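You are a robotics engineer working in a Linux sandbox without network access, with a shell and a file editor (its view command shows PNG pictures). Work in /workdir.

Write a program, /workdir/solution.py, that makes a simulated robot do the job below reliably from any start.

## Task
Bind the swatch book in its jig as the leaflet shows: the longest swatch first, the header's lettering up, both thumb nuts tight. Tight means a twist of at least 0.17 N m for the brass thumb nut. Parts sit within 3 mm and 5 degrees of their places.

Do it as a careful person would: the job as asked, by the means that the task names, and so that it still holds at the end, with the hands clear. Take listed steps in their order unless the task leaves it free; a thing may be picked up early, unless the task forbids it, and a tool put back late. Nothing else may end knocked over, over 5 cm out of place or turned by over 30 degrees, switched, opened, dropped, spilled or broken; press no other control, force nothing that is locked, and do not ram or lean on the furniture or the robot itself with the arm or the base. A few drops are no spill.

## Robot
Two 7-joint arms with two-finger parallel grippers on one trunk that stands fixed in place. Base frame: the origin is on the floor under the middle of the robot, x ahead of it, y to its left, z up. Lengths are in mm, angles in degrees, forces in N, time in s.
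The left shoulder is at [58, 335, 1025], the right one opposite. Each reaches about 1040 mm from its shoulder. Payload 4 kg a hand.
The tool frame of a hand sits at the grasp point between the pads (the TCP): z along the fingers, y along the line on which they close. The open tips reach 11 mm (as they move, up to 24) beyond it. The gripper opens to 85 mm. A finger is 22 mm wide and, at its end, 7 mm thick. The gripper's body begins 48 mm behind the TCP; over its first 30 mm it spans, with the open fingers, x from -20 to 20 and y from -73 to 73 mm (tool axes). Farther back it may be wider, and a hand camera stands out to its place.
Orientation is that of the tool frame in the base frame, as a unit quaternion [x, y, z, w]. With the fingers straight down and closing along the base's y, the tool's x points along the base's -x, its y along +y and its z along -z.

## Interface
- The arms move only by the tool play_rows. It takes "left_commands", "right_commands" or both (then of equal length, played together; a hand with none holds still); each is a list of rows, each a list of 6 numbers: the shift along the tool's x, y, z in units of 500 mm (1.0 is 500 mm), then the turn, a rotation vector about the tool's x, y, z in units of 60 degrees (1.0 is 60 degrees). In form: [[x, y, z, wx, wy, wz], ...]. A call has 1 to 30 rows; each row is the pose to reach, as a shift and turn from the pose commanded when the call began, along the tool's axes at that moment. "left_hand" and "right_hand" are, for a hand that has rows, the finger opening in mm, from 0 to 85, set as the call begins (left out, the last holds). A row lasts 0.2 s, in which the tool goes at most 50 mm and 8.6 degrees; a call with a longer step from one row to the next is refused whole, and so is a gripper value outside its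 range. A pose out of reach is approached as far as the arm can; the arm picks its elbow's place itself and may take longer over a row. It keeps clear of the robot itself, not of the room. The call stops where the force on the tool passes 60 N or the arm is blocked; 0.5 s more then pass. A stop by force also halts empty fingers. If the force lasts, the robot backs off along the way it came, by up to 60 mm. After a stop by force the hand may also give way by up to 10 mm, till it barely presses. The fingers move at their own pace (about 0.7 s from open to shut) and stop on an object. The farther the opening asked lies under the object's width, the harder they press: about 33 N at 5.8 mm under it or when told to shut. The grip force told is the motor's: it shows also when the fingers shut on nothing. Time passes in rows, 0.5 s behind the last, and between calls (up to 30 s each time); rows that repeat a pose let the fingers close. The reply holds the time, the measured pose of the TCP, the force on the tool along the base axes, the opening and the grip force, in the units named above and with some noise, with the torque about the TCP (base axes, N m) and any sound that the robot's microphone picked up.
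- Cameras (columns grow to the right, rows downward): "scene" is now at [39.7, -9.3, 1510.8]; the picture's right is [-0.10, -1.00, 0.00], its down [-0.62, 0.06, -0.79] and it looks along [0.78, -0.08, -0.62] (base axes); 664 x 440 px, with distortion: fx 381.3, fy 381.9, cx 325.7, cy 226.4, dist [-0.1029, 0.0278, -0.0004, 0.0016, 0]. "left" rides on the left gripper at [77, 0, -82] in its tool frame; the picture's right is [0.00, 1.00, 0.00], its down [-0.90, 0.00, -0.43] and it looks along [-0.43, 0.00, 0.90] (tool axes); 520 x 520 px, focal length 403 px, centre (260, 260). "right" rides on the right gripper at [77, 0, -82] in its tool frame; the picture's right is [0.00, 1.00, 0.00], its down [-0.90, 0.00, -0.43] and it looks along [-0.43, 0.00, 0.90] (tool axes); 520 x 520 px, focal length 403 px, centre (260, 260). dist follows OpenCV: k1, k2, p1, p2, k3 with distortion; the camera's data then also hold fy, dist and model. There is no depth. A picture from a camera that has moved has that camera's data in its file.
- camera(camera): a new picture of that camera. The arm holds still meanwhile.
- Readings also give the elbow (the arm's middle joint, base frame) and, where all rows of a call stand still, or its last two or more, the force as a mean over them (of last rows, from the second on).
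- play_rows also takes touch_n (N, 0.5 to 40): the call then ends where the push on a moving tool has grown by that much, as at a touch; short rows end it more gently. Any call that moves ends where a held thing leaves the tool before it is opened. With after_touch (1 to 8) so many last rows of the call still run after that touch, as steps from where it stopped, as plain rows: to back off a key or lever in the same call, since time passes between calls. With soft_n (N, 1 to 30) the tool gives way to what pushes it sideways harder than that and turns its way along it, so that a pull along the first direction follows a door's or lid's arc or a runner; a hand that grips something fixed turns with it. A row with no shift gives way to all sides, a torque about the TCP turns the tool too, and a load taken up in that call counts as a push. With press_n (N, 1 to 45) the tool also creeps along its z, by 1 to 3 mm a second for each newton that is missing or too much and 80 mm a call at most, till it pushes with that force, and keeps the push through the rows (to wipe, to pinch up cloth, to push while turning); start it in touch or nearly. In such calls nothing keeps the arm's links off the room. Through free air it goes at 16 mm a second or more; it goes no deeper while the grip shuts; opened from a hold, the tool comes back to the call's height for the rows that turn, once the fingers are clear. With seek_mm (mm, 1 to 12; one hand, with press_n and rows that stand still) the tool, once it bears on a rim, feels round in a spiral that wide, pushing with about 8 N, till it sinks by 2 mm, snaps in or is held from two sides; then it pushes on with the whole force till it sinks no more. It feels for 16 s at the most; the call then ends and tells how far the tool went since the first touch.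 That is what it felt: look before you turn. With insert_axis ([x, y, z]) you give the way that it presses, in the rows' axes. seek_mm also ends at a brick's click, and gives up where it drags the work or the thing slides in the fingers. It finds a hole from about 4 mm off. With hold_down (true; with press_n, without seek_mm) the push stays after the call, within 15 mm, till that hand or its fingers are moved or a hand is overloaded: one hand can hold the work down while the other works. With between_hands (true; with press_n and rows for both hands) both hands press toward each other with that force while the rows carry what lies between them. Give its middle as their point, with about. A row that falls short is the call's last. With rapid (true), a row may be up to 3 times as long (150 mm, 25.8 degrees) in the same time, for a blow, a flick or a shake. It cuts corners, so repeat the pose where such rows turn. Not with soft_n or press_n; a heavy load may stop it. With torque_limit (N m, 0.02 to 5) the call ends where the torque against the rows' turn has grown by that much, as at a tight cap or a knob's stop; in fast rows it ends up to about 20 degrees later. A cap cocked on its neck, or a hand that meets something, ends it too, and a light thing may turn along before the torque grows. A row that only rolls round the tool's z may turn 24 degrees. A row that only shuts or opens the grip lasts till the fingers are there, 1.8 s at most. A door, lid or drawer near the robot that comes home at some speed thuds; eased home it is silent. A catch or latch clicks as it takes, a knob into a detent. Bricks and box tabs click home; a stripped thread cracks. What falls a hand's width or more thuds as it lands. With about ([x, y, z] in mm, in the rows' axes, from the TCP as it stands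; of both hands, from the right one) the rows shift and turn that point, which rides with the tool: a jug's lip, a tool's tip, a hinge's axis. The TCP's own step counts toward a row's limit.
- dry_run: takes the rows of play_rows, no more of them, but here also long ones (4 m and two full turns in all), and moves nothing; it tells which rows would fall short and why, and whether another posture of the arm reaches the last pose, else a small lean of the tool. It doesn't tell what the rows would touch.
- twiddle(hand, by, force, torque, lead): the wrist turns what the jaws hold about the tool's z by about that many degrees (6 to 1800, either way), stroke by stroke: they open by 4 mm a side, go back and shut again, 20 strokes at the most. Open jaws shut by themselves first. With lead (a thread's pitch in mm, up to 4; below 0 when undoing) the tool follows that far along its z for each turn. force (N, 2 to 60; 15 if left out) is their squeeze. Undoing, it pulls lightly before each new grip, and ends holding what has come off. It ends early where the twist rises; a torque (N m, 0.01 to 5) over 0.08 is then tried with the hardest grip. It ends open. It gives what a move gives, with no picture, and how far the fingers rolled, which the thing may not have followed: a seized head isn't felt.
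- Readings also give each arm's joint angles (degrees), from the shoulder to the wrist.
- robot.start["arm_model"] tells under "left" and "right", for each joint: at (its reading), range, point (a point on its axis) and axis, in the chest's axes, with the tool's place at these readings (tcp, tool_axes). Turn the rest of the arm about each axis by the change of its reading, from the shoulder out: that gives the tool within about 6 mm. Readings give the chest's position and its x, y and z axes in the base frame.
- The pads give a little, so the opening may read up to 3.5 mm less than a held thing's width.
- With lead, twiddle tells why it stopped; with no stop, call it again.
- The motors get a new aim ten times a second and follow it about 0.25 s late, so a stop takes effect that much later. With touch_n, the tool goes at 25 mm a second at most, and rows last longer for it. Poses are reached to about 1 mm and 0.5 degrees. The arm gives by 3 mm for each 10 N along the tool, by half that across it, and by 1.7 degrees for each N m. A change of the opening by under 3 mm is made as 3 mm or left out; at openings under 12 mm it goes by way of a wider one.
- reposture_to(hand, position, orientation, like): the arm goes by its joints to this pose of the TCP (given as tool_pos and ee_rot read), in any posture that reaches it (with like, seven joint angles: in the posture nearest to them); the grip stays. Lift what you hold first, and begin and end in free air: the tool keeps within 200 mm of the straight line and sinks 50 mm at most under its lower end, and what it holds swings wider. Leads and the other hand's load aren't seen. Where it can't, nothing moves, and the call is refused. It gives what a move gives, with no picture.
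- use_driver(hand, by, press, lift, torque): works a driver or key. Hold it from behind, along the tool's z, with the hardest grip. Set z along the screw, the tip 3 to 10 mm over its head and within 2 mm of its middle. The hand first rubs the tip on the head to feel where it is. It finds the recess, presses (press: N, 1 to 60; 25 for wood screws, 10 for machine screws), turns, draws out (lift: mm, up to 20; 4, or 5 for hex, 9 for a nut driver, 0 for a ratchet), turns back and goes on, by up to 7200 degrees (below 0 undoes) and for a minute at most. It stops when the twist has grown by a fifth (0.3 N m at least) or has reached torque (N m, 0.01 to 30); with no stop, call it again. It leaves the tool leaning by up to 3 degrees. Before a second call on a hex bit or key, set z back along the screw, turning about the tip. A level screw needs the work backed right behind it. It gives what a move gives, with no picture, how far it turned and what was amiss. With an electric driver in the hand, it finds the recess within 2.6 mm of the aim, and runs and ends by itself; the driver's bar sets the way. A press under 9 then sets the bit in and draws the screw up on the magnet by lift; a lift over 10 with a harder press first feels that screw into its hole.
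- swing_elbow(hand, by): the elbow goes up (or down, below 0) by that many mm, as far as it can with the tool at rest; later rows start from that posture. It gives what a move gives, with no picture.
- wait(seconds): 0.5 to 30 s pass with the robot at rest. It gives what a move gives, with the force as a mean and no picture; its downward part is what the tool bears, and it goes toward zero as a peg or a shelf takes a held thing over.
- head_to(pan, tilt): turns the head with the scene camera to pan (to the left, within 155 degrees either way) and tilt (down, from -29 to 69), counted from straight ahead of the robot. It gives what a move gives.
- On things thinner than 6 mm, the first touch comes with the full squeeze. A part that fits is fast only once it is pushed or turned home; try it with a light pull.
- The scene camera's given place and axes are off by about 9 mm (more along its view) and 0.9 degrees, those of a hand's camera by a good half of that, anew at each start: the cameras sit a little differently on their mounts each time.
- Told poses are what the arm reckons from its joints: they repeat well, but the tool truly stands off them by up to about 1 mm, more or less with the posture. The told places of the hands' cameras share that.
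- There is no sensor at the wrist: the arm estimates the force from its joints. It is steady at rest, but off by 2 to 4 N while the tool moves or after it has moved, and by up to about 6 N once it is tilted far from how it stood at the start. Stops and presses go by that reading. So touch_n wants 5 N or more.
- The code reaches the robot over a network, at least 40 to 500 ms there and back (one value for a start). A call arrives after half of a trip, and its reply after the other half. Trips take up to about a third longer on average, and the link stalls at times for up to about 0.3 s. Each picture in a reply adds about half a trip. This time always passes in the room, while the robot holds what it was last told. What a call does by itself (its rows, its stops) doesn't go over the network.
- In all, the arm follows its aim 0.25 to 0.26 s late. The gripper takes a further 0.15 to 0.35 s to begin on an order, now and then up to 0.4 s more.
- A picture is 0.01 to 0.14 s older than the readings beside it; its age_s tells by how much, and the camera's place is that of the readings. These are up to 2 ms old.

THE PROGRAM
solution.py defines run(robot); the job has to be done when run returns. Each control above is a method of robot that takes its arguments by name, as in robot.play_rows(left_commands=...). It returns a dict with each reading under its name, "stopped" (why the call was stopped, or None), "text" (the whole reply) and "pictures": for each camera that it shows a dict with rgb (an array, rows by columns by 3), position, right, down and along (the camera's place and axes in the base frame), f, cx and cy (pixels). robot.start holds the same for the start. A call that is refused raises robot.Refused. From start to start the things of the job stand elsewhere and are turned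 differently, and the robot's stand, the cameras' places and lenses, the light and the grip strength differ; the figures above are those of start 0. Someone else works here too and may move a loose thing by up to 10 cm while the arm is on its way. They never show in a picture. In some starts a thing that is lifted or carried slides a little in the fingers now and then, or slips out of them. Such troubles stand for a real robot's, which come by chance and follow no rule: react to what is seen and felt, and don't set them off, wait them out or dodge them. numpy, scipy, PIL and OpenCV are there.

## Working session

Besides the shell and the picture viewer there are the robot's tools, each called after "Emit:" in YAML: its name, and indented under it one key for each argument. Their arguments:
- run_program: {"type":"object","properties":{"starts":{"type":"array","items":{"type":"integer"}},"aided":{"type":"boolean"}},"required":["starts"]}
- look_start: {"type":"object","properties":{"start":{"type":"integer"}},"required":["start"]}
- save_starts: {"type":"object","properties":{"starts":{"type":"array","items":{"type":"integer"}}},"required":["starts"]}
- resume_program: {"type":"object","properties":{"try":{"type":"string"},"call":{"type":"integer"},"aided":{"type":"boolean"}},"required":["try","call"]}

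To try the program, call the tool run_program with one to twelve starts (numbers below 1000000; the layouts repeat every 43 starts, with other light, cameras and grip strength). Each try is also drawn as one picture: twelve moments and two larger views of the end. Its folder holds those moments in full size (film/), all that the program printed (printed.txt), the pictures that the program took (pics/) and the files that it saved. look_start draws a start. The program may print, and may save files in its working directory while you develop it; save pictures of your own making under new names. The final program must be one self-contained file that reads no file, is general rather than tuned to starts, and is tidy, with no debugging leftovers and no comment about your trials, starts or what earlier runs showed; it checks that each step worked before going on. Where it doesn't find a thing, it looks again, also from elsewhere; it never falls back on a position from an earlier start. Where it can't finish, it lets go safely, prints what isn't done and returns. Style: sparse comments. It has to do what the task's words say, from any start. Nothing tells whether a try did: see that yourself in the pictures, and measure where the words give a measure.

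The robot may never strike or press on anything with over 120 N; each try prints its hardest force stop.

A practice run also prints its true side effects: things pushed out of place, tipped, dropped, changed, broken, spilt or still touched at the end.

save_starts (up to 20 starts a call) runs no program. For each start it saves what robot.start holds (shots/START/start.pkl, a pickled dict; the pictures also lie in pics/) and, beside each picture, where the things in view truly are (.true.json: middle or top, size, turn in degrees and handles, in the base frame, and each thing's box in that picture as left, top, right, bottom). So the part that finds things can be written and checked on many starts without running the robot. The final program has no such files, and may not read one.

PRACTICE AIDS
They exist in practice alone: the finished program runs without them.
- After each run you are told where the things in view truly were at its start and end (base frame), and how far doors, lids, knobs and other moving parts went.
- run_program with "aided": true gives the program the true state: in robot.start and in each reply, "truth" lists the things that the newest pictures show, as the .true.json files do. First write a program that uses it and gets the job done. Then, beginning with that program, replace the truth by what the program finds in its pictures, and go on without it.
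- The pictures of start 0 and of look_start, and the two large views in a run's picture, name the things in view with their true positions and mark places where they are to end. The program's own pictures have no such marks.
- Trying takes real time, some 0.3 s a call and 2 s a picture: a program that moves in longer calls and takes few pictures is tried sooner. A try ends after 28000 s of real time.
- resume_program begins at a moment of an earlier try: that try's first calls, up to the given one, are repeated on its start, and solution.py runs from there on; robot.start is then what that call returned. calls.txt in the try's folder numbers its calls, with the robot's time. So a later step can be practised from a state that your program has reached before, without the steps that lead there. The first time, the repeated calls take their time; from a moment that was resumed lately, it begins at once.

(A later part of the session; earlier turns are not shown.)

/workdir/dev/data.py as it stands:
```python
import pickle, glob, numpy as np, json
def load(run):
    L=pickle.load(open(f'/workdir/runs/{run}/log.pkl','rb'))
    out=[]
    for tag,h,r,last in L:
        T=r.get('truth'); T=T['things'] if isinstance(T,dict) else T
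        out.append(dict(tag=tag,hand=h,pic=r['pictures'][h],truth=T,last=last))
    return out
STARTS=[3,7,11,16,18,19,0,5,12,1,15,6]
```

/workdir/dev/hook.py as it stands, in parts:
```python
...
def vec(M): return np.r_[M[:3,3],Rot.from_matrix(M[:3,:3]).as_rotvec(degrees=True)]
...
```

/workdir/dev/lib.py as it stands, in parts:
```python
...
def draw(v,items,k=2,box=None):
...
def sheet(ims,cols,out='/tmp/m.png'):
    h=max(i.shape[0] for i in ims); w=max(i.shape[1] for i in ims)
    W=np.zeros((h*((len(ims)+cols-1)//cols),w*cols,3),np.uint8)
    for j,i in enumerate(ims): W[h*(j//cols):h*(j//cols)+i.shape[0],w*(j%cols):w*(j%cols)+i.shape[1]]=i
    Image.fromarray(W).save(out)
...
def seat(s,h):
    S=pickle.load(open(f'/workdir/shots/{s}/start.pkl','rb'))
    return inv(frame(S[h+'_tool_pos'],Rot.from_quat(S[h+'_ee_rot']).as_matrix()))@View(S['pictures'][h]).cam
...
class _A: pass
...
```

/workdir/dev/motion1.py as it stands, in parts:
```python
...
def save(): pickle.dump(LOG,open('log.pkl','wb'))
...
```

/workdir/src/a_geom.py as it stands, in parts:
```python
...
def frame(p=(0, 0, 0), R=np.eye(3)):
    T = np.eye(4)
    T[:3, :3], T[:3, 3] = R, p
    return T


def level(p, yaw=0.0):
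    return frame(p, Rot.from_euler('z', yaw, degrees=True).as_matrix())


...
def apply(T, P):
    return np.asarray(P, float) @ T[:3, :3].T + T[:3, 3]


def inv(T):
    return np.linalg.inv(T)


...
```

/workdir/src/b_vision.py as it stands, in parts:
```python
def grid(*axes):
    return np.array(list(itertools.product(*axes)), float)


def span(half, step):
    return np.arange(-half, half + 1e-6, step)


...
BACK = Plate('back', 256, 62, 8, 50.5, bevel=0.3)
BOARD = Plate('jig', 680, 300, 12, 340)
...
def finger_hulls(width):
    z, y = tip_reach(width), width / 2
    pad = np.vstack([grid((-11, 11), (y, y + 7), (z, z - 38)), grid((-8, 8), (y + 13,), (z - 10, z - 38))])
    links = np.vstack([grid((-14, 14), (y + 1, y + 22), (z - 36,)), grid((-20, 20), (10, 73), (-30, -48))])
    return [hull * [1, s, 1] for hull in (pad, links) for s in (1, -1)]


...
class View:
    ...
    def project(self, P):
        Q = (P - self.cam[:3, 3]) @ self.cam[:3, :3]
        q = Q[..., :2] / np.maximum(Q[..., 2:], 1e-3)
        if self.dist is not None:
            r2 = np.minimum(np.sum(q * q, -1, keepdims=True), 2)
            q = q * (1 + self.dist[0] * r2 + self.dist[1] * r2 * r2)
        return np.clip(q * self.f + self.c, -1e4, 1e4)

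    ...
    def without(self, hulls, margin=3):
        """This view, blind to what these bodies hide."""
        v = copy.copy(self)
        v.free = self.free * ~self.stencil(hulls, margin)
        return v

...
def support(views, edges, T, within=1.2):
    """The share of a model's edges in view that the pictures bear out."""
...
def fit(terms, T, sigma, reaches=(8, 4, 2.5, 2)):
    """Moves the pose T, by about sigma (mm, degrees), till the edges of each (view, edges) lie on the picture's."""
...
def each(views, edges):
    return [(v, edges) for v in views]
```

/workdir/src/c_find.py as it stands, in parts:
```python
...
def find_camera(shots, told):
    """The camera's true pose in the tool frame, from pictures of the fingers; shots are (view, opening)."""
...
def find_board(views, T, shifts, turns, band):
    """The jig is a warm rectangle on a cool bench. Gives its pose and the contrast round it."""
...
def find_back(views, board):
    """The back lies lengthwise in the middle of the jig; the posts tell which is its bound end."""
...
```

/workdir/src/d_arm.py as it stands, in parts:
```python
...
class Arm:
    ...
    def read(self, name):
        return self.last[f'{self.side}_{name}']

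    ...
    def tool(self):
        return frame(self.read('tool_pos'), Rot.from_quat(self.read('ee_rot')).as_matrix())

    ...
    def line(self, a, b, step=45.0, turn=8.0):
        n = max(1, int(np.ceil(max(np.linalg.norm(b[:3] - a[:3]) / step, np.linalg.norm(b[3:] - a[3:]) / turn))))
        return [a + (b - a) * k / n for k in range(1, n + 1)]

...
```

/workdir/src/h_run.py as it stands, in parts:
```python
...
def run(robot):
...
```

```bash
cd /workdir && cat dev/lib.py dev/show.py dev/t13.py dev/x_nut.py; ls dev runs | head -150
```

```text
import glob,sys
exec(compile(''.join(open(_f).read() for _f in sorted(glob.glob('/workdir/src/*.py'))),'src','exec'))
def note(*a,**k): pass
from data import load,STARTS
from PIL import Image
def draw(v,items,k=2,box=None):
    im=cv2.resize((255*(v.rgb/255)**.7).astype(np.uint8),None,fx=k,fy=k,interpolation=cv2.INTER_CUBIC)
    for T,edges,col in items:
        E=edges(apply(inv(T),v.cam[:3,3])) if callable(edges) else edges
        for u in v.project(apply(T,E[:,:3])):
            cv2.circle(im,tuple(int(round(a)) for a in ((u+.5)*k-.5)*16),12,col,-1,cv2.LINE_AA,4)
    if box is not None:
        c,h=box; c=np.clip(np.round(c).astype(int),h,520-h); im=im[(c[1]-h)*k:(c[1]+h)*k,(c[0]-h)*k:(c[0]+h)*k]
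    return im
def sheet(ims,cols,out='/tmp/m.png'):
    h=max(i.shape[0] for i in ims); w=max(i.shape[1] for i in ims)
    W=np.zeros((h*((len(ims)+cols-1)//cols),w*cols,3),np.uint8)
    for j,i in enumerate(ims): W[h*(j//cols):h*(j//cols)+i.shape[0],w*(j%cols):w*(j%cols)+i.shape[1]]=i
    Image.fromarray(W).save(out)
def toolpose(d):
    h=d['hand']; return frame(d['last'][h+'_tool_pos'],Rot.from_quat(d['last'][h+'_ee_rot']).as_matrix())
def ext(w): return 11 + np.sqrt(57.5**2 - (37-(85-w)/2)**2) - 44
def tr(d,name): return [t for t in d['truth'] if t['name'].startswith(name)]
np.set_printoptions(precision=2,suppress=True,linewidth=200)
import pickle,functools
@functools.cache
def seat(s,h):
    S=pickle.load(open(f'/workdir/shots/{s}/start.pkl','rb'))
    return inv(frame(S[h+'_tool_pos'],Rot.from_quat(S[h+'_ee_rot']).as_matrix()))@View(S['pictures'][h]).cam
def vec(M): return np.r_[M[:3,3],Rot.from_matrix(M[:3,:3]).as_rotvec(degrees=True)]
def shot(d,s,eyes):
    v=View(d['pic']); h=d['hand']; tool=toolpose(d); v.cam=tool@eyes[s,h]
    return v.without([apply(tool,H) for H in finger_hulls(d['last'][h+'_width'])])

class _A: pass
def loadv(run,k):
    d=pickle.load(open(f'/workdir/runs/{run}/v{k}.pkl','rb')); c=d['cam']
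    v=View(dict(rgb=d['rgb'],position=c[:3,3],right=c[:3,0],down=c[:3,1],along=c[:3,2],f=d['f'][0],cx=d['c'][0]+.5,cy=d['c'][1]+.5)); v.free=d['free']; v.d=d
    v.arm=_A(); v.arm.ground=d['ground']; v.arm.tool=d['tool']
    return v
from lib import *
# show.py cols zoom half run:k,k ...
cols,k,half=int(sys.argv[1]),int(sys.argv[2]),int(sys.argv[3]); ims=[]
for a in sys.argv[4:]:
    r,ks=a.split(':')
    for n in ks.split(','):
        v=loadv(r,n); items=[(T,E,(0,255,0)) for T,E in v.d['items']]
        c=np.mean(v.project(apply(items[0][0],items[0][1][:,:3])),0) if items else np.array([260,260])
        im=draw(v,items,k,(c,half) if half else None).copy(); cv2.putText(im,f"{r[4:]} {n} {v.d['tag']}",(4,16),0,.55,(255,255,255),1); ims.append(im)
sheet(ims,cols)
from lib import *
import re
def entries(pat,runs='01[01]'):
    for f in sorted(glob.glob(f'/workdir/runs/{runs}_start*/out.txt')):
        L=open(f).read().split('\n')
        for i,l in enumerate(L):
            m=re.search(pat+r'.*\[v(\d+)\]',l)
            if m: yield f.split('/')[-2],int(m[1]),l,L[:i]
if __name__=='__main__':
    P=Plate('h',91,54,9,45.5)
    def sil(eye):
        E=P.outline(eye).copy(); E[:,2]=-0.45; E[:,:3]-=0.05*outward(E); return E
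    acc=[];seen=set()
    for r,n,l,before in entries('hand: header'):
        if r in seen: continue
        seen.add(r)
        plan=[b for b in before if 'plan: header' in b][-1]
        g=[float(x) for x in re.findall(r'-?\d+\.\d*',plan.split('header')[1])]
        grip=frame(g[:3],attitude(0,g[4])); v=loadv(r,n)
        T=fit([(v,sil)],v.arm.tool@inv(grip),[3,1,3,.2,.5,2],(8,5,3,2,1.5)); q=support([v],sil,T)
        print(r,n,vec(grip@inv(v.arm.tool)@T),round(q,2))
        if q<.75: continue
        xs,ys=np.meshgrid(np.arange(-35,35.01,.05),np.arange(28,-28.01,-.05))
        uv=v.project(apply(T,np.stack([xs,ys,0*xs],-1))).astype(np.float32)
        g=cv2.remap((v.rgb[...,1]/100)**2.0,uv,None,cv2.INTER_CUBIC); 
        bg=cv2.GaussianBlur(cv2.erode(g,np.ones((71,71))),(0,0),20); hi=cv2.GaussianBlur(cv2.dilate(g,np.ones((121,121))),(0,0),20)
        g=np.clip((g-bg)/np.maximum(hi-bg,.3),0,1); acc+=[g,g[::-1,::-1]]
    A=np.median(acc,0); np.save('/tmp/letters.npy',A)
    im=np.dstack([(A*255).astype(np.uint8)]*3).copy()[660:]
    for x in range(-35,36,5): cv2.line(im,(int((x+35)*20),0),(int((x+35)*20),12),(0,255,0)); cv2.putText(im,str(x),(int((x+35)*20),26),0,.5,(0,255,0))
    for y in range(-28,-4,2): cv2.putText(im,str(y),(0,int((28-y)*20)-660),0,.5,(0,255,0))
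    sheet([im],1)
def _run(robot):
    st=dict(robot.start); st['pictures']={s:robot.camera(camera=s)['pictures'][s] for s in ('left','right')}; robot.start=st
    arm=Arm(robot,'right'); arm.held=25
    P=pickle.load(open('/workdir/runs/011_start16/v34.pkl','rb')); N=pickle.load(open('/workdir/runs/011_start16/v35.pkl','rb'))
    arm.eye=inv(N['tool'])@N['cam']; hold=inv(N['tool'])@N['items'][0][0]
    tip=apply(P['items'][0][0],P['items'][0][1][:12,:3]).mean(0); R=arm.aim[:3,:3]
    def at(z,d=(0,0),turn=0):
        Q=level((0,0,0),turn)[:3,:3]@R
        return frame(tip+[d[0],d[1],z+9]-Q@hold[:3,3],Q)
    def sunk():
        arm.rest(); return round(float(tip[2]+9-(arm.tool@hold)[2,3]),1)
    for how in ('plain','twist','wiggle','seek'):
        out=[]
        for d in ((0,0),(.7,0),(-.7,0),(0,.7),(0,-.7),(1.2,0),(-1.2,0),(0,1.2),(0,-1.2)):
            d=np.array(d); arm.place_exactly(at(2.5,d)); s=[]
            if how=='seek':
                arm.move(at(0,d),1.0,free=False)
                r=robot.play_rows(right_commands=[[0]*6]*2,press_n=8,seek_mm=3,insert_axis=list(-R[2])); arm.last=r; arm.resync()
                s.append([l for l in r['text'].split('\n') if not l.startswith(('left','right','chest','head','time'))])
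            else:
                arm.move(at(-3.5,d),1.0,free=False); s.append(sunk())
                if how=='twist': arm.play([arm.state_of(at(-3.5,d,t)) for t in (-5,-10,-15,-10,-5,0,5,10,5,0)],free=False); s.append(sunk())
                if how=='wiggle': arm.play([arm.state_of(at(-3.5,d+r*toward(a)[:2])) for r,a in zip([1.2]*12+[0],range(0,720,45))],free=False); s.append(sunk())
                arm.move(at(-6,d),1.0,free=False)
            s.append(sunk()); f=arm.read('contact_force')
            arm.move(at(3,d),2.0)
            v=arm.picture(); T=fit([(v,nut_edges)],arm.tool@hold,[2,.2,2,.2,4,.01],(6,4,3,2,1.5))
            note(how,d,s,f,'hold',vec(inv(arm.tool@hold)@T)[[0,2,4]])
dev:
build.sh
data.py
e1.py
e2.py
e3.py
e4.py
e5.py
e6.py
eyes.pkl
hook.py
lib.py
mont.py
motion0.py
motion1.py
mounts.pkl
mounts2.pkl
reach.py
show.py
sub.py
t1.py
t10.py
t11.py
t12.py
t13.py
t2.py
t3.py
t4.py
t5.py
t6.py
t7.py
t8.py
t9.py
x_nut.py

runs:
002_start4
003_start4
004_start4
005_start1
006_start8
007_start0
007_start1
007_start11
007_start12
007_start15
007_start16
007_start18
007_start19
007_start3
007_start5
007_start6
007_start7
008_start0
008_start10
008_start4
008_start8
009_start12
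009_start13
009_start2
009_start6
009_start9
010_start0
010_start4
011_start0
011_start1
011_start11
011_start12
011_start16
011_start18
011_start19
011_start2
011_start3
011_start5
011_start7
011_start8
012_start16
```

```bash
cd /workdir && cat dev/t11.py dev/data.py; ls runs/011_start8 runs/011_start8/pics | head -80; cat runs/011_start8/out.txt | cut -c1-260 | head -40; du -sh runs; df -h . | tail -1
```

```text
from lib import *
import time
eyes=pickle.load(open('eyes.pkl','rb'))
ims=[]
for s in STARTS:
    D=load(f'007_start{s}'); t0=time.time()
    J=np.array(tr(D[1],'binding')[0]['centre'])*[1,1,0]
    V=[shot(d,s,eyes) for d in D if d['tag']=='survey']
    v=View(D[0]['pic'])
    B,q=max((find_board([v],level([700,0,z],90),grid(span(300,12),span(480,12),[0]),span(20,10),16) for z in (700,750,800)),key=lambda r:r[1])
    B,q=find_board(V,B,grid(span(48,8),span(48,8),span(60,15)),span(6,3),8)
    B,q=find_board(V,B,grid(span(9,3),span(9,3),span(12,4)),span(1.5,1.5),3)
    B=fit(each(V,BOARD.outline),B,[5,5,8,.01,.01,2],(10,6,4,2.5,2))
    K=find_back(V,B); t1=time.time()
    print(s,'board',vec(inv(level(J+[0,0,752],90))@B),round(support(V,BOARD.outline,B,2),2),'back',vec(inv(level(J+[30,77.5,760],90))@K) if K is not None else None,round(t1-t0,1))
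    F=find_plates(V,B,PLATES)
    want=[level(J+[67,275,766]),level(J+[49.5,-185,766]),level(J+[32,185,766]),level(J+[14.5,-275,766]),level(J+[-80,50,769],90)]
    for p,W in zip(PLATES,want):
        if p not in F: print('   MISSING',p.name); continue
        e=vec(inv(W)@F[p][1])
        if p is HEADER and abs(e[5])>90: e=vec(inv(W)@F[p][1]@level((0,0,0),180))
        if abs(e).max()>1.5 or F[p][0]<.15: print('   ',p.name,round(F[p][0],2),e)
    G=[]
    for v in V:
        P=apply(B,grid(span(330,10),span(140,10),[0])); g=np.median(v.colour(P)[v.sees(P)],0); G+=[(p-J).round().tolist() for p in find_brass(v,g,760)]
    N={tuple(np.array(t['centre'])-J) for d in D for t in tr(d,'brass')}
    print('    brass',[g[:2] for g in G],'true',[[float(a) for a in n[:2]] for n in N],round(time.time()-t1,1))
import pickle, glob, numpy as np, json
def load(run):
    L=pickle.load(open(f'/workdir/runs/{run}/log.pkl','rb'))
    out=[]
    for tag,h,r,last in L:
        T=r.get('truth'); T=T['things'] if isinstance(T,dict) else T
        out.append(dict(tag=tag,hand=h,pic=r['pictures'][h],truth=T,last=last))
    return out
STARTS=[3,7,11,16,18,19,0,5,12,1,15,6]
runs/011_start8:
calls.txt
film
film.png
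out.txt
pics
printed.txt
solution.py
v1.pkl
v10.pkl
v11.pkl
v12.pkl
v13.pkl
v14.pkl
v15.pkl
v16.pkl
v17.pkl
v18.pkl
v19.pkl
v2.pkl
v20.pkl
v21.pkl
v22.pkl
v23.pkl
v3.pkl
v4.pkl
v5.pkl
v6.pkl
v7.pkl
v8.pkl
v9.pkl

runs/011_start8/pics:
000_left.json
000_left.png
000_right.json
000_right.png
000_scene.json
000_scene.png
007_scene.json
007_scene.png
012_left.json
012_left.png
015_left.json
015_left.png
016_left.json
016_left.png
019_left.json
019_left.png
021_left.json
021_left.png
023_left.json
023_left.png
031_right.json
031_right.png
035_right.json
035_right.png
036_right.json
036_right.png
038_right.json
038_right.png
040_right.json
040_right.png
043_right.json
043_right.png
049_scene.json
049_scene.png
051_left.json
051_left.png
054_left.json
054_left.png
056_left.json
056_left.png
058_left.json
058_left.png
064_right.json
064_right.png
066_right.json
066_right.png
068_right.json
35 t50 TROUBLE: the jig with the back in it was not made out
58 t85 survey: [749.06  19.93 750.62   0.    -0.    89.85] [713.99  65.5  758.82   0.    -0.    89.62] {91: ([669.22,  69.81, 767.98,   0.  ,   0.  ,  89.56]), 155: ([781.68, 204.88, 765.8 ,  -0.  ,   0.  ,  -0.03]), 225: ([816.65, 294.78, 766.04,   0.  ,   0.
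60 t94 dry: every row is in reach
63 t99 hover: 225 mm swatch [ 0.12  0.13  0.17  0.   -0.    0.11] 1.00 [v1]
69 t109 swing: left 59.34 103.27 [66.9, 66.2, 69.0, 74.6, -32.8, 62.7, -65.1]
70 t112 swung: [291.0, 95.9, 1287.0] [46.3, 51.1, 18.2, 73.6, 19.0, 58.4, -100.2] [ 0.14  0.27  0.09  0.03 -0.08  0.09] head pan, tilt: [-7.8, 35.3]
78 t126 dry: every row is in reach
78 t126 plan: 225 mm swatch right [-21.53   0.    17.91] [ 0. 30. -0.]
81 t131 hover: 225 mm swatch [0.62 0.31 1.49 0.   0.   0.55] 0.99 [v2]
89 t141 hand: 225 mm swatch [-0.24 -0.05 -0.47 -0.03  0.05 -0.3 ] 0.99 0.99 [v3]
89 t141 posts: [ 2.85 -3.02 -0.09 -0.   -0.    0.08] 0.00 [v4]
92 t143 hand: 225 mm swatch [-0.01 -0.01 -0.07  0.03 -0.05  0.03] 0.98 0.99 [v5]
92 t143 posts: [ 4.32 -4.44  0.05  0.    0.   -0.02] 0.05 [v6]
95 t145 hand: 225 mm swatch [ 0.04 -0.01 -0.    0.02  0.16  0.04] 1.00 1.00 [v7]
95 t145 posts: [-1.96 -4.94 -0.01  0.   -0.   -0.03] 0.02 [v8]
98 t148 hand: 225 mm swatch [-0.03 -0.02  0.03  0.   -0.08  0.02] 0.97 0.97 [v9]
98 t148 posts: [ 3.28 -4.61  0.    0.   -0.   -0.12] 0.06 [v10]
101 t150 hand: 225 mm swatch [-0.06  0.03 -0.08 -0.05 -0.27 -0.04] 0.96 0.95 [v11]
101 t150 posts: [ 2.36 -3.49 -0.06 -0.   -0.    0.13] 0.00 [v12]
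101 t150 TROUBLE: the holes did not go over the posts
106 t159 stop: right ["stopped in row 17 (right hand): the force on the tool changed by as much as was asked; the commanded pose now lies on the row's line, as far along as the tool got"]
129 t191 survey: [749.06  19.93 750.62   0.    -0.    89.85] [713.99  65.5  758.82   0.    -0.    89.62] {91: ([669.87,  69.61, 769.11,   0.  ,  -0.  ,  90.12]), 155: ([781.96, 204.6 , 765.84,   0.  ,   0.  ,  -0.07]), 190: ([ 797.97, -164.7 ,  765.23,   -0.  
135 t204 swing: left 27.97 18.25 [8.4, 50.6, 37.3, 55.9, -38.9, 58.5, 25.8]
136 t206 swung: [377.2, 320.2, 1302.0] [2.8, 48.5, 22.7, 55.6, -25.4, 54.9, 19.4] [-0.2   0.38 -0.67  0.02  0.05 -0.11] head pan, tilt: [-7.8, 35.3]
163 t237 swing: left 51.98 82.00 [68.9, -37.9, 80.6, 107.7, 36.8, 66.9, 3.2]
164 t239 swung: [51.0, 413.9, 1436.9] [73.9, -12.2, 114.0, 107.7, 1.4, 56.0, 41.1] [ 0.27  0.65 -0.03  0.1  -0.02  0.13] head pan, tilt: [-7.8, 35.3]
189 t268 survey: [749.06  19.93 750.62   0.    -0.    89.85] [713.99  65.5  758.82   0.    -0.    89.62] {91: ([669.75,  69.68, 768.59,  -0.  ,   0.  ,  89.94]), 155: ([781.77, 204.99, 766.01,  -0.  ,   0.  ,   0.09]), 225: ([522.32, -20.04, 745.78,   0.  ,  -
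190 t268 dry: every row is in reach
190 t268 plan: 225 mm swatch right [-21.53   0.    17.91] [ 0. 30. -0.]
191 t285 swing: right 26.83 30.60 [-5.6, 43.7, -38.3, 108.6, 11.7, 14.1, 39.2]
192 t288 swung: [315.0, -294.1, 1357.0] [9.4, 38.0, -14.9, 109.2, -45.5, 19.0, 91.3] [ 0.19  0.58  0.33  0.03  0.13 -0.02] head pan, tilt: [-7.8, 35.3]
193 t288 hover: 225 mm swatch [ 1.12  0.35 -0.32 -0.    0.   -0.01] 0.96 [v13]
201 t299 hand: 225 mm swatch [ 0.33  0.03  0.33 -0.02 -0.16 -0.05] 0.99 0.99 [v14]
201 t299 posts: [ 3.73 -2.96 -0.09 -0.    0.   -0.09] 0.08 [v15]
204 t301 hand: 225 mm swatch [ 0.   -0.03 -0.02  0.04 -0.    0.06] 0.99 0.99 [v16]
204 t301 posts: [ 4.44 -5.25  0.06  0.    0.   -0.16] 0.06 [v17]
207 t303 hand: 225 mm swatch [-0.02 -0.02  0.05  0.05 -0.04  0.05] 0.99 0.98 [v18]
207 t303 posts: [-0.22 -4.31 -0.    0.   -0.    0.04] 0.00 [v19]
210 t305 hand: 225 mm swatch [-0.02  0.01 -0.01 -0.02 -0.08 -0.04] 0.99 0.98 [v20]
210 t305 posts: [ 3.39 -4.05 -0.01  0.   -0.   -0.11] 0.05 [v21]
1.7G	runs
/dev/vda        252G  3.2G   79G   4% /
```

View /workdir/start0/pics/000_scene.png

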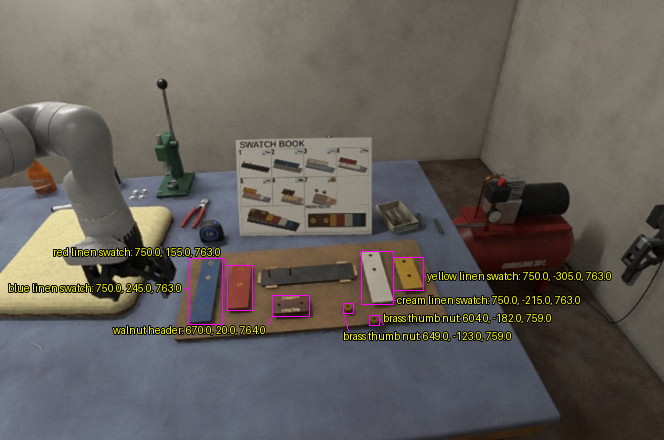

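```bash
cd /workdir && head -50 runs/011_start8/calls.txt | cut -c1-150; cat runs/011_start8/pics/019_left.json; ls shots
```

```text
1 3.2 s play_rows
2 6.4 s play_rows
3 9.5 s play_rows
4 12.7 s play_rows
5 12.8 s camera
6 17.6 s play_rows
7 19.5 s play_rows
8 20.6 s wait
9 20.6 s camera
10 22.1 s play_rows
11 23.1 s wait
12 23.2 s camera
13 23.6 s camera
14 25.2 s play_rows
15 25.3 s camera
16 27.5 s play_rows
17 27.6 s camera
18 29.2 s play_rows
19 29.2 s camera
20 33.0 s play_rows
21 36.1 s play_rows
22 38.3 s play_rows
23 40.4 s play_rows
24 41.5 s wait
25 41.6 s camera
26 43.0 s play_rows
27 44.1 s wait
28 44.2 s camera
29 44.6 s camera
30 46.2 s play_rows
31 46.2 s camera
32 48.6 s play_rows
33 48.7 s camera
34 50.3 s play_rows
35 50.4 s camera
36 54.3 s wait
37 55.4 s wait
38 56.3 s play_rows
39 59.2 s play_rows
40 59.3 s camera
41 63.9 s play_rows
42 64.0 s camera
43 65.6 s play_rows
44 65.8 s camera
45 68.0 s play_rows
46 68.0 s camera
47 69.7 s play_rows
48 69.7 s camera
49 73.3 s play_rows
50 76.4 s play_rows
{"position": [561.1, 304.4, 1064.2], "right": [0.0035, -1.0, -0.0008], "down": [-1.0, -0.0035, 0.0101], "along": [-0.0101, 0.0008, -1.0], "f": 403.3, "cx": 260.0, "cy": 260.0, "age_s": 0.041}0
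1
10
11
12
13
14
15
16
17
18
19
2
3
4
5
6
7
8
9
```

```bash
cd /workdir/dev && cat > surveys.py <<'EOF'
from lib import *
import json,os
def rawview(f):
    j=json.load(open(f[:-3]+'json')); j['rgb']=np.array(Image.open(f).convert('RGB')); return View(j)
def survey_views(run,which=0):
    s=int(run.split('start')[1]); fs=sorted(glob.glob(f'/workdir/runs/{run}/pics/*.png'))
    fs=[f for f in fs if not os.path.basename(f).startswith('000')]
    scene=rawview([f for f in fs if 'scene' in f][0]); out=[]
    for side in ('left','right'):
        F=[f for f in fs if side in os.path.basename(f)]
        if len(F)<3: continue
        told=seat(s,side); cache=f'/workdir/runs/{run}/eye_{side}.npy'
        if os.path.exists(cache): eye=np.load(cache)
        else:
            eye=find_camera([(rawview(F[0]),25.),(rawview(F[1]),85.3)],told); np.save(cache,eye)
        out+=[(f,side,told,eye) for f in F[2:]]
    out.sort(); V=[]
    arms={'left':_A(),'right':_A()}
    for f,side,told,eye in out[8*which:8*which+8]:
        v=rawview(f); tool=v.cam@inv(told); v.cam=tool@eye; v.arm=arms[side]
        V.append(v.without([apply(tool,H) for H in finger_hulls(85.3)]))
    return scene,V
from lib import _A
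RUNS=sorted([os.path.basename(p) for p in glob.glob('/workdir/runs/011_start*')],key=lambda r:int(r.split('start')[1]))
def truth_board(run):
    s=int(run.split('start')[1]); t=json.load(open(glob.glob(f'/workdir/shots/{s}/**/*scene.true.json',recursive=True)[0]))
    t=t['things'] if isinstance(t,dict) else t
    return t
if __name__=='__main__':
    for r in RUNS:
        scene,V=survey_views(r); t=truth_board(r); print(r,len(V),[(x['name'],x['centre']) for x in t if 'bind' in x['name'] or 'back' in x['name']])
EOF
python surveys.py
```

```text
011_start0 8 []Traceback (most recent call last):
  File "/workdir/dev/surveys.py", line 31, in <module>
    scene,V=survey_views(r); t=truth_board(r); print(r,len(V),[(x['name'],x['centre']) for x in t if 'bind' in x['name'] or 'back' in x['name']])
            ~~~~~~~~~~~~^^^
  File "/workdir/dev/surveys.py", line 20, in survey_views
    v=rawview(f); tool=v.cam@inv(told); v.cam=tool@eye; v.arm=arms[side]
                                              ~~~~^~~~
ValueError: matmul: Input operand 1 does not have enough dimensions (has 0, gufunc core with signature (n?,k),(k,m?)->(n?,m?) requires 1)
```

```bash
cd /workdir/dev && rm -f ../runs/*/eye_*.npy; ls ../runs/011_start1/pics/*.png | head -20 | xargs -n1 basename | tr '\n' ' '; head -20 ../runs/011_start1/out.txt | cut -c1-200; python - <<'EOF'
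import json,glob
t=json.load(open(glob.glob('/workdir/shots/1/**/*scene.true.json',recursive=True)[0])); print(t)
EOF
```

```text
000_left.png 000_right.png 000_scene.png 008_scene.png 013_left.png 017_left.png 018_left.png 020_left.png 023_left.png 025_left.png 033_right.png 036_right.png 037_right.png 040_right.png 042_right.png 044_right.png 050_right.png 063_right.png 067_right.png 079_right.png 2 t6 swing: right 45.74 55.65 [-36.5, 34.3, -79.4, 83.3, 33.6, 89.6, 139.0]
3 t9 swung: [180.9, -370.0, 1425.9] [-15.2, 18.0, -33.1, 84.0, 9.8, 80.9, 161.8] [ 0.1  0.2  0.   0.   0.  -0. ] head pan, tilt: [-7.2, 50.1]
36 t56 survey: [648.25 -80.2  749.18   0.    -0.    90.01] [678.95  -3.08 757.14   0.    -0.    90.29] {91: ([569.27, -29.74, 768.74,  -0.  ,   0.  ,  89.95]), 190: ([ 698.78, -265.2 ,  766.71,   -0. 
37 t56 dry: every row is in reach
37 t56 plan: 225 mm swatch right [-23.47   0.    15.46] [ 0. 35. -0.]
40 t68 hover: 225 mm swatch [ 0.53  0.7   0.82 -0.    0.    0.25] 1.00 [v1]
47 t82 swing: right 59.20 105.79 [-19.7, 69.7, -64.5, 73.7, 30.8, 51.6, 60.4]
48 t85 swung: [397.8, -339.0, 1275.2] [-0.7, 53.7, -15.5, 74.8, -28.8, 51.3, 100.3] [ 0.34  0.09  0.18 -0.02 -0.05 -0.07] head pan, tilt: [-7.2, 50.1]
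50 t86 hand: 225 mm swatch [ 0.49 -0.03  1.3  -0.05 -2.69 -0.32] 0.99 0.99 [v2]
50 t86 posts: [ 0.28 -1.46 -0.1   0.    0.    0.35] 0.75 [v3]
53 t90 hand: 225 mm swatch [-0.05 -0.06 -0.11 -0.05 -0.63  0.17] 1.00 1.00 [v4]
60 t98 over: [ 0.42  0.03 -0.02  0.1  -0.35 -0.39] [-2.6, -1.5, 1.8]
63 t102 hand: 225 mm swatch [-0.02  0.06  0.03 -0.1   0.11 -0.12] 0.98 0.97 [v5]
63 t102 entered: [[ 28.11   0.46  35.07] [-28.89   0.67  35.45]] [-1.9, -0.4, 0.8]
64 t105 lowered: [ 1.46  0.03 -1.15 -0.11 -0.27  0.06] [-2.4, -0.9, 3.6]
69 t109 seated: 225 mm swatch [ 0.37 -0.06  3.   -0.    0.04 -0.06] 0.97 [v6]
70 t109 dry: every row is in reach
70 t109 plan: 190 mm swatch right [-22.15   0.    15.61] [ 0. 30. -0.]
72 t114 hover: 190 mm swatch [ 0.36  0.75 -0.89  0.    0.    0.09] 1.00 [v7]
81 t128 hand: 190 mm swatch [ 0.12 -0.04  0.44 -0.08  0.54  0.  ] 0.99 0.98 [v8]
{'time_s': 0.0, 'things': [{'name': 'blue linen swatch', 'centre': [650.0, 195.0, 763.0], 'size': [225.0, 54.0, 6.0], 'yaw': 180.0, 'tilt': 0, 'foot_top_z': [760.0, 766.0], 'box': [201, 205, 228, 274]}, {'name': 'cream linen swatch', 'centre': [650.0, -265.0, 763.0], 'size': [190.0, 54.0, 6.0], 'yaw': 180.0, 'tilt': 0, 'foot_top_z': [760.0, 766.0], 'box': [373, 193, 409, 249]}, {'name': 'red linen swatch', 'centre': [650.0, 105.0, 763.0], 'size': [155.0, 54.0, 6.0], 'yaw': 180.0, 'tilt': 0, 'foot_top_z': [760.0, 766.0], 'box': [239, 209, 261, 258]}, {'name': 'yellow linen swatch', 'centre': [650.0, -355.0, 763.0], 'size': [120.0, 54.0, 6.0], 'yaw': 180.0, 'tilt': 0, 'foot_top_z': [760.0, 766.0], 'box': [406, 199, 438, 235]}, {'name': 'walnut header', 'centre': [570.0, -30.0, 764.0], 'size': [91.0, 54.0, 9.0], 'yaw': -90.0, 'tilt': 0, 'foot_top_z': [760.0, 769.0], 'box': [286, 241, 324, 264]}, {'name': 'brass thumb nut',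 'centre': [535.0, 121.0, 759.0], 'size': [25.0, 25.0, 14.0], 'yaw': -32.0, 'tilt': 0, 'foot_top_z': [752.0, 766.0], 'box': [238, 265, 249, 276]}, {'name': 'brass thumb nut', 'centre': [744.0, -333.0, 759.0], 'size': [25.0, 25.0, 14.0], 'yaw': -142.0, 'tilt': 0, 'foot_top_z': [752.0, 766.0], 'box': [400, 189, 409, 197]}, {'name': 'binding jig', 'centre': [650.0, -80.0, 750.0], 'size': [680.0, 300.0, 20.0], 'yaw': -90.0, 'tilt': 0, 'foot_top_z': [740.0, 760.0], 'box': [186, 181, 462, 293]}, {'name': 'swatch book back', 'centre': [680.0, -80.0, 778.0], 'size': [256.0, 62.0, 52.0], 'yaw': -90.0, 'tilt': 0, 'foot_top_z': [752.0, 804.0], 'box': [271, 205, 368, 233]}]}
```

```bash
cd /workdir/dev && python - <<'EOF'
import re
s=open('surveys.py').read()
s=s.replace("eye=find_camera([(rawview(F[0]),25.),(rawview(F[1]),85.3)],told); np.save(cache,eye)",
"""eye=next((e for w in (25,27,23,29,21) for e in [find_camera([(rawview(F[0]),w),(rawview(F[1]),85.3)],told)] if e is not None),None)
            if eye is None: eye=find_camera([(rawview(F[1]),85.3)],told)
            np.save(cache,eye)""")
s=s.replace("print(r,len(V),[(x['name'],x['centre']) for x in t if 'bind' in x['name'] or 'back' in x['name']])","print(r,len(V),[x['centre'] for x in t if 'bind' in x['name'] or 'back' in x['name']])")
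open('surveys.py','w').write(s)
EOF
python surveys.py
```

```text
011_start0 8 []
011_start1 8 [[650.0, -80.0, 750.0], [680.0, -80.0, 778.0]]
011_start2 8 [[650.0, -130.0, 750.0], [680.0, -130.0, 778.0]]
011_start3 8 [[650.0, 20.0, 750.0], [680.0, 20.0, 778.0]]
011_start5 8 []
011_start7 8 [[700.0, -130.0, 750.0], [730.0, -130.0, 778.0]]
011_start8 8 []
011_start11 8 [[650.0, -130.0, 750.0], [680.0, -130.0, 778.0]]
011_start12 8 [[650.0, -180.0, 750.0], [680.0, -180.0, 778.0]]
011_start16 8 [[650.0, -130.0, 750.0], [680.0, -130.0, 778.0]]
011_start18 8 [[650.0, -30.0, 750.0], [680.0, -30.0, 778.0]]
011_start19 8 [[650.0, -30.0, 750.0], [680.0, -30.0, 778.0]]
```

```bash
cd /workdir/dev && cat > t14.py <<'EOF'
from surveys import *
import time
for r in RUNS:
    scene,V=survey_views(r); t0=time.time()
    B,q=max((find_board([scene],level([700,0,z],90),grid(span(300,12),span(480,12),[0]),span(20,10),16) for z in range(650,900,50)),key=lambda r:r[1])
    B,q=find_board(V,B,grid(span(48,8),span(48,8),span(60,15)),span(6,3),8)
    B,q=find_board(V,B,grid(span(9,3),span(9,3),span(12,4)),span(1.5,1.5),3)
    B=fit(each(V,BOARD.outline),B,[5,5,8,.01,.01,2],(10,6,4,2.5,2))
    np.save(f'/workdir/runs/{r}/board.npy',B)
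    K=find_back(V,B)
    print(r,vec(B)[[0,1,2,5]],round(support(V,BOARD.outline,B,3),2),None if K is None else vec(inv(B)@K),round(time.time()-t0,1))
    if r.endswith('start8'):
        W=B@frame([77.5,-30,8])
        sheet([draw(v,[(B,BOARD.outline,(0,255,0)),(W,BACK.outline,(255,0,255))],1) for v in V],4)
EOF
python t14.py
```

```text
011_start0 [749.4  -30.8  751.43  90.46] 0.91 [ 77.29 -28.12   7.93  -0.    -0.    -0.56] 5.7
011_start1 [648.75 -79.23 749.96  89.9 ] 1.0 [ 77.54 -30.16   8.06   0.     0.     0.07] 4.9
011_start2 [ 650.79 -130.02  751.57   89.98] 0.93 [ 76.81 -30.22   8.18  -0.     0.    -0.07] 4.9
011_start3 [651.05  19.53 751.33  89.78] 1.0 [ 78.66 -30.14   8.02   0.    -0.     0.24] 4.9
011_start5 [752.38 -78.85 751.98  90.01] 1.0 [ 77.43 -29.86   8.05  -0.     0.     0.  ] 5.1
011_start7 [ 699.16 -128.75  751.45   89.81] 0.99 [ 78.06 -29.59   7.97   0.    -0.     0.22] 4.8
011_start8 [749.18  20.92 751.88  89.78] 0.94 [45.44 35.4   8.11 -0.   -0.    0.35] 5.1
011_start11 [ 649.93 -132.54  751.62   89.95] 0.93 [ 77.11 -30.5    7.97  -0.    -0.     0.18] 4.8
011_start12 [ 649.11 -180.49  749.85   89.95] 1.0 [ 77.23 -30.5    8.    -0.    -0.    -0.01] 5.1
011_start16 [ 651.56 -128.9   751.82   90.01] 1.0 [ 78.02 -29.86   8.06   0.     0.     0.04] 5.1
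011_start18 [650.58 -31.23 751.14  90.07] 1.0 [ 75.96 -30.08   8.14  -0.     0.     0.07] 5.0
011_start19 [652.81 -27.68 751.76  89.85] 1.0 [ 77.89 -30.28   8.09  -0.     0.    -0.28] 5.1
```

View /tmp/m.png

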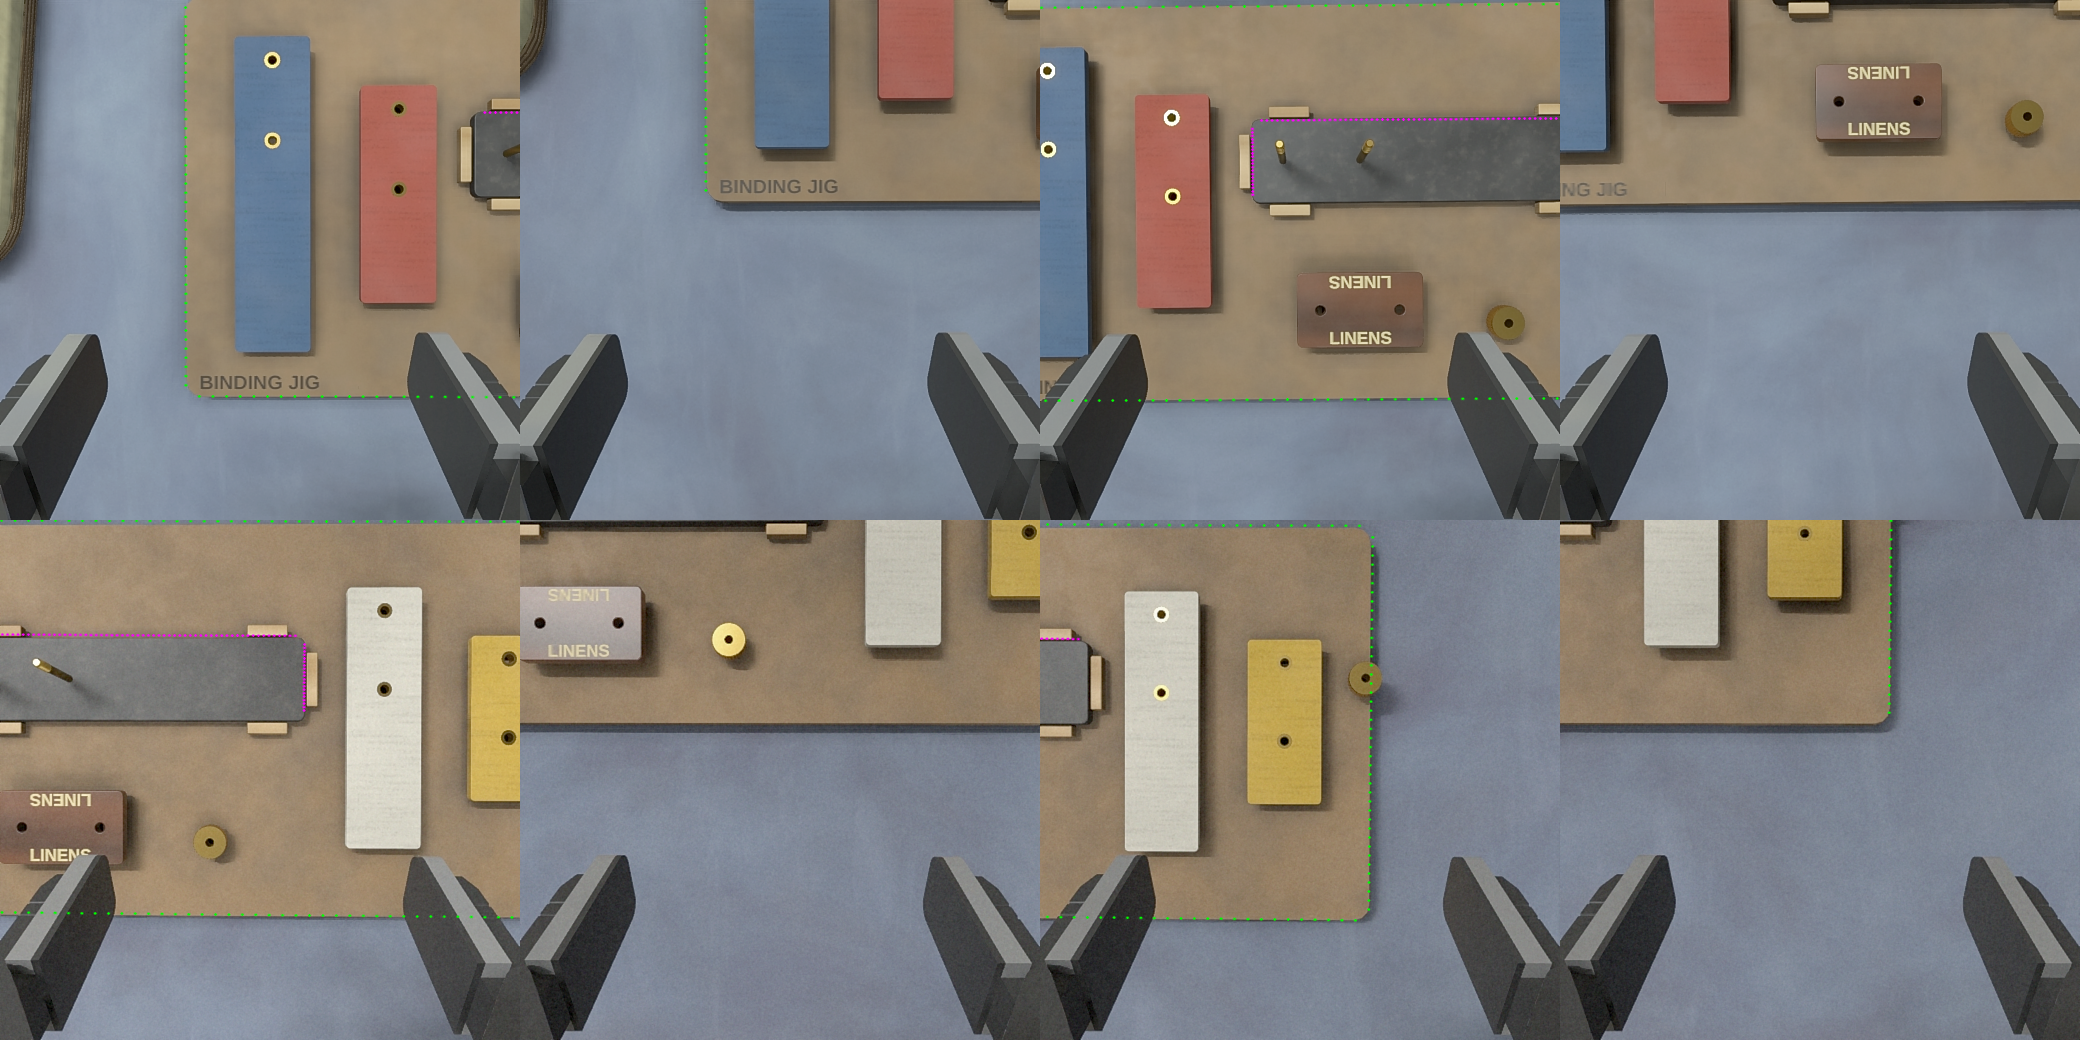

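```bash
cd /workdir/dev && grep -n "survey\|TROUBLE" ../runs/011_start19/out.txt | cut -c1-330; ls ../runs/011_start19/pics/*.png | xargs -n1 basename | tr '\n' ' '
```

```text
3:35 t58 survey: [650.66 -30.54 751.66  -0.    -0.    89.81] [679.66  47.82 759.76  -0.    -0.    90.09] {91: ([568.89,  19.96, 768.9 ,  -0.  ,  -0.  , -90.59]), 155: ([683.48, 154.49, 766.19,  -0.  ,  -0.  ,   0.03]), 225: ([718.45, 244.46, 766.45,   0.  ,  -0.  ,  -0.05]), 190: ([ 699.35, -215.12,  766.03,   -0.  ,    0.  ,   
71:193 t283 TROUBLE: it is no longer where it was
74:217 t321 survey: [650.66 -30.54 751.66  -0.    -0.    89.81] [679.85  46.44 759.84  -0.    -0.    90.23] {} [([ 671.97, -282.37,  761.66]), ([ 606.75, -385.69,  749.66])]
78:222 t330 TROUBLE: the nut cannot be set upright
89:247 t374 survey: [650.66 -30.54 751.66  -0.    -0.    89.81] [679.85  46.44 759.84  -0.    -0.    90.23] {} [([ 670.57, -282.85,  761.66]), ([ 606.85, -385.64,  749.66])]
93:252 t382 TROUBLE: the nut cannot be set upright
104:277 t426 survey: [650.66 -30.54 751.66  -0.    -0.    89.81] [679.85  46.44 759.84  -0.    -0.    90.23] {} [([ 671.3 , -282.3 ,  761.66]), ([ 606.08, -385.74,  749.66])]
108:282 t434 TROUBLE: the nut cannot be set upright
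119:307 t478 survey: [650.66 -30.54 751.66  -0.    -0.    89.81] [679.85  46.44 759.84  -0.    -0.    90.23] {} [([ 671.08, -282.29,  761.66]), ([ 605.64, -385.27,  749.66])]
123:312 t486 TROUBLE: the nut cannot be set upright
134:337 t528 survey: [650.66 -30.54 751.66  -0.    -0.    89.81] [679.85  46.44 759.84  -0.    -0.    90.23] {} [([686.88,  78.57, 761.66]), ([ 670.56, -282.33,  761.66]), ([ 606.43, -385.75,  749.66])]
142:350 t554 TROUBLE: the nut cannot be set upright
000_left.png 000_right.png 000_scene.png 008_scene.png 013_left.png 017_left.png 018_left.png 020_left.png 023_left.png 025_left.png 032_right.png 035_right.png 036_right.png 039_right.png 041_right.png 044_right.png 050_right.png 063_right.png 066_right.png 072_right.png 079_right.png 084_right.png 096_right.png 099_right.png 111_right.png 118_right.png 123_right.png 135_right.png 138_right.png 144_right.png 150_right.png 154_right.png 164_right.png 167_right.png 178_right.png 185_right.png 188_right.png 197_right.png 200_right.png 211_right.png 217_right.png 220_right.png 222_right.png 227_right.png 236_left.png 238_left.png 241_left.png 243_left.png 247_right.png 249_right.png 252_right.png 254_right.png 256_right.png 259_right.png 265_left.png 267_left.png 270_left.png 275_left.png 280_right.png 282_right.png 284_right.png 287_right.png 289_right.png 292_right.png 298_left.png 300_left.png 303_left.png 307_left.png 313_right.png 315_right.png 317_right.png 319_right.png 321_right.png 324_right.png 330_left.png 332_left.png 335_left.png 339_left.png 345_right.png 347_right.png 349_right.png 351_right.png 353_right.png 356_right.png 362_left.png 364_left.png 367_left.png 371_left.png 376_right.png 378_right.png 381_right.png 383_right.png 388_left.png 394_right.png 397_right.png 
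```

```bash
cd /workdir/dev && cat > t15.py <<'EOF'
from surveys import *
run='011_start19'; V=[]
for n in (236,238,241,243,247,249,252,254):
    f=glob.glob(f'/workdir/runs/{run}/pics/{n}_*.png')[0]; side=f.split('_')[-1][:-4]
    v=rawview(f); tool=v.cam@inv(seat(19,side)); v.cam=tool@np.load(f'/workdir/runs/{run}/eye_{side}.npy'); V.append(v.without([apply(tool,H) for H in finger_hulls(85.3)]))
ys,xs=np.meshgrid(np.arange(340,-420,-.5),np.arange(820,480,-.5))
P=np.stack([xs,ys,0*xs+760],-1); best=np.full(xs.shape,1e9); im=np.zeros(xs.shape+(3,),np.uint8)
for v in V:
    uv=v.project(P).astype(np.float32); c=cv2.remap(v.rgb,uv,None,cv2.INTER_LINEAR); ok=cv2.remap(v.free,uv,None,cv2.INTER_NEAREST)>0
    d=np.hypot(xs-v.cam[0,3],ys-v.cam[1,3])+1e9*~ok; m=d<best; best[m]=d[m]; im[m]=c[m]
im=(255*(im/255)**.7).astype(np.uint8)
for x in range(500,820,20): cv2.putText(im,str(x),(0,int((820-x)*2)+4),0,.4,(0,255,0)); cv2.line(im,(30,(820-x)*2),(40,(820-x)*2),(0,255,0))
for y in range(-400,340,40): cv2.putText(im,str(y),(int((340-y)*2),24),0,.4,(0,255,0)); cv2.line(im,((340-y)*2,0),((340-y)*2,10),(0,255,0))
sheet([im],1)
EOF
python t15.py
```

```text
(no output)
```

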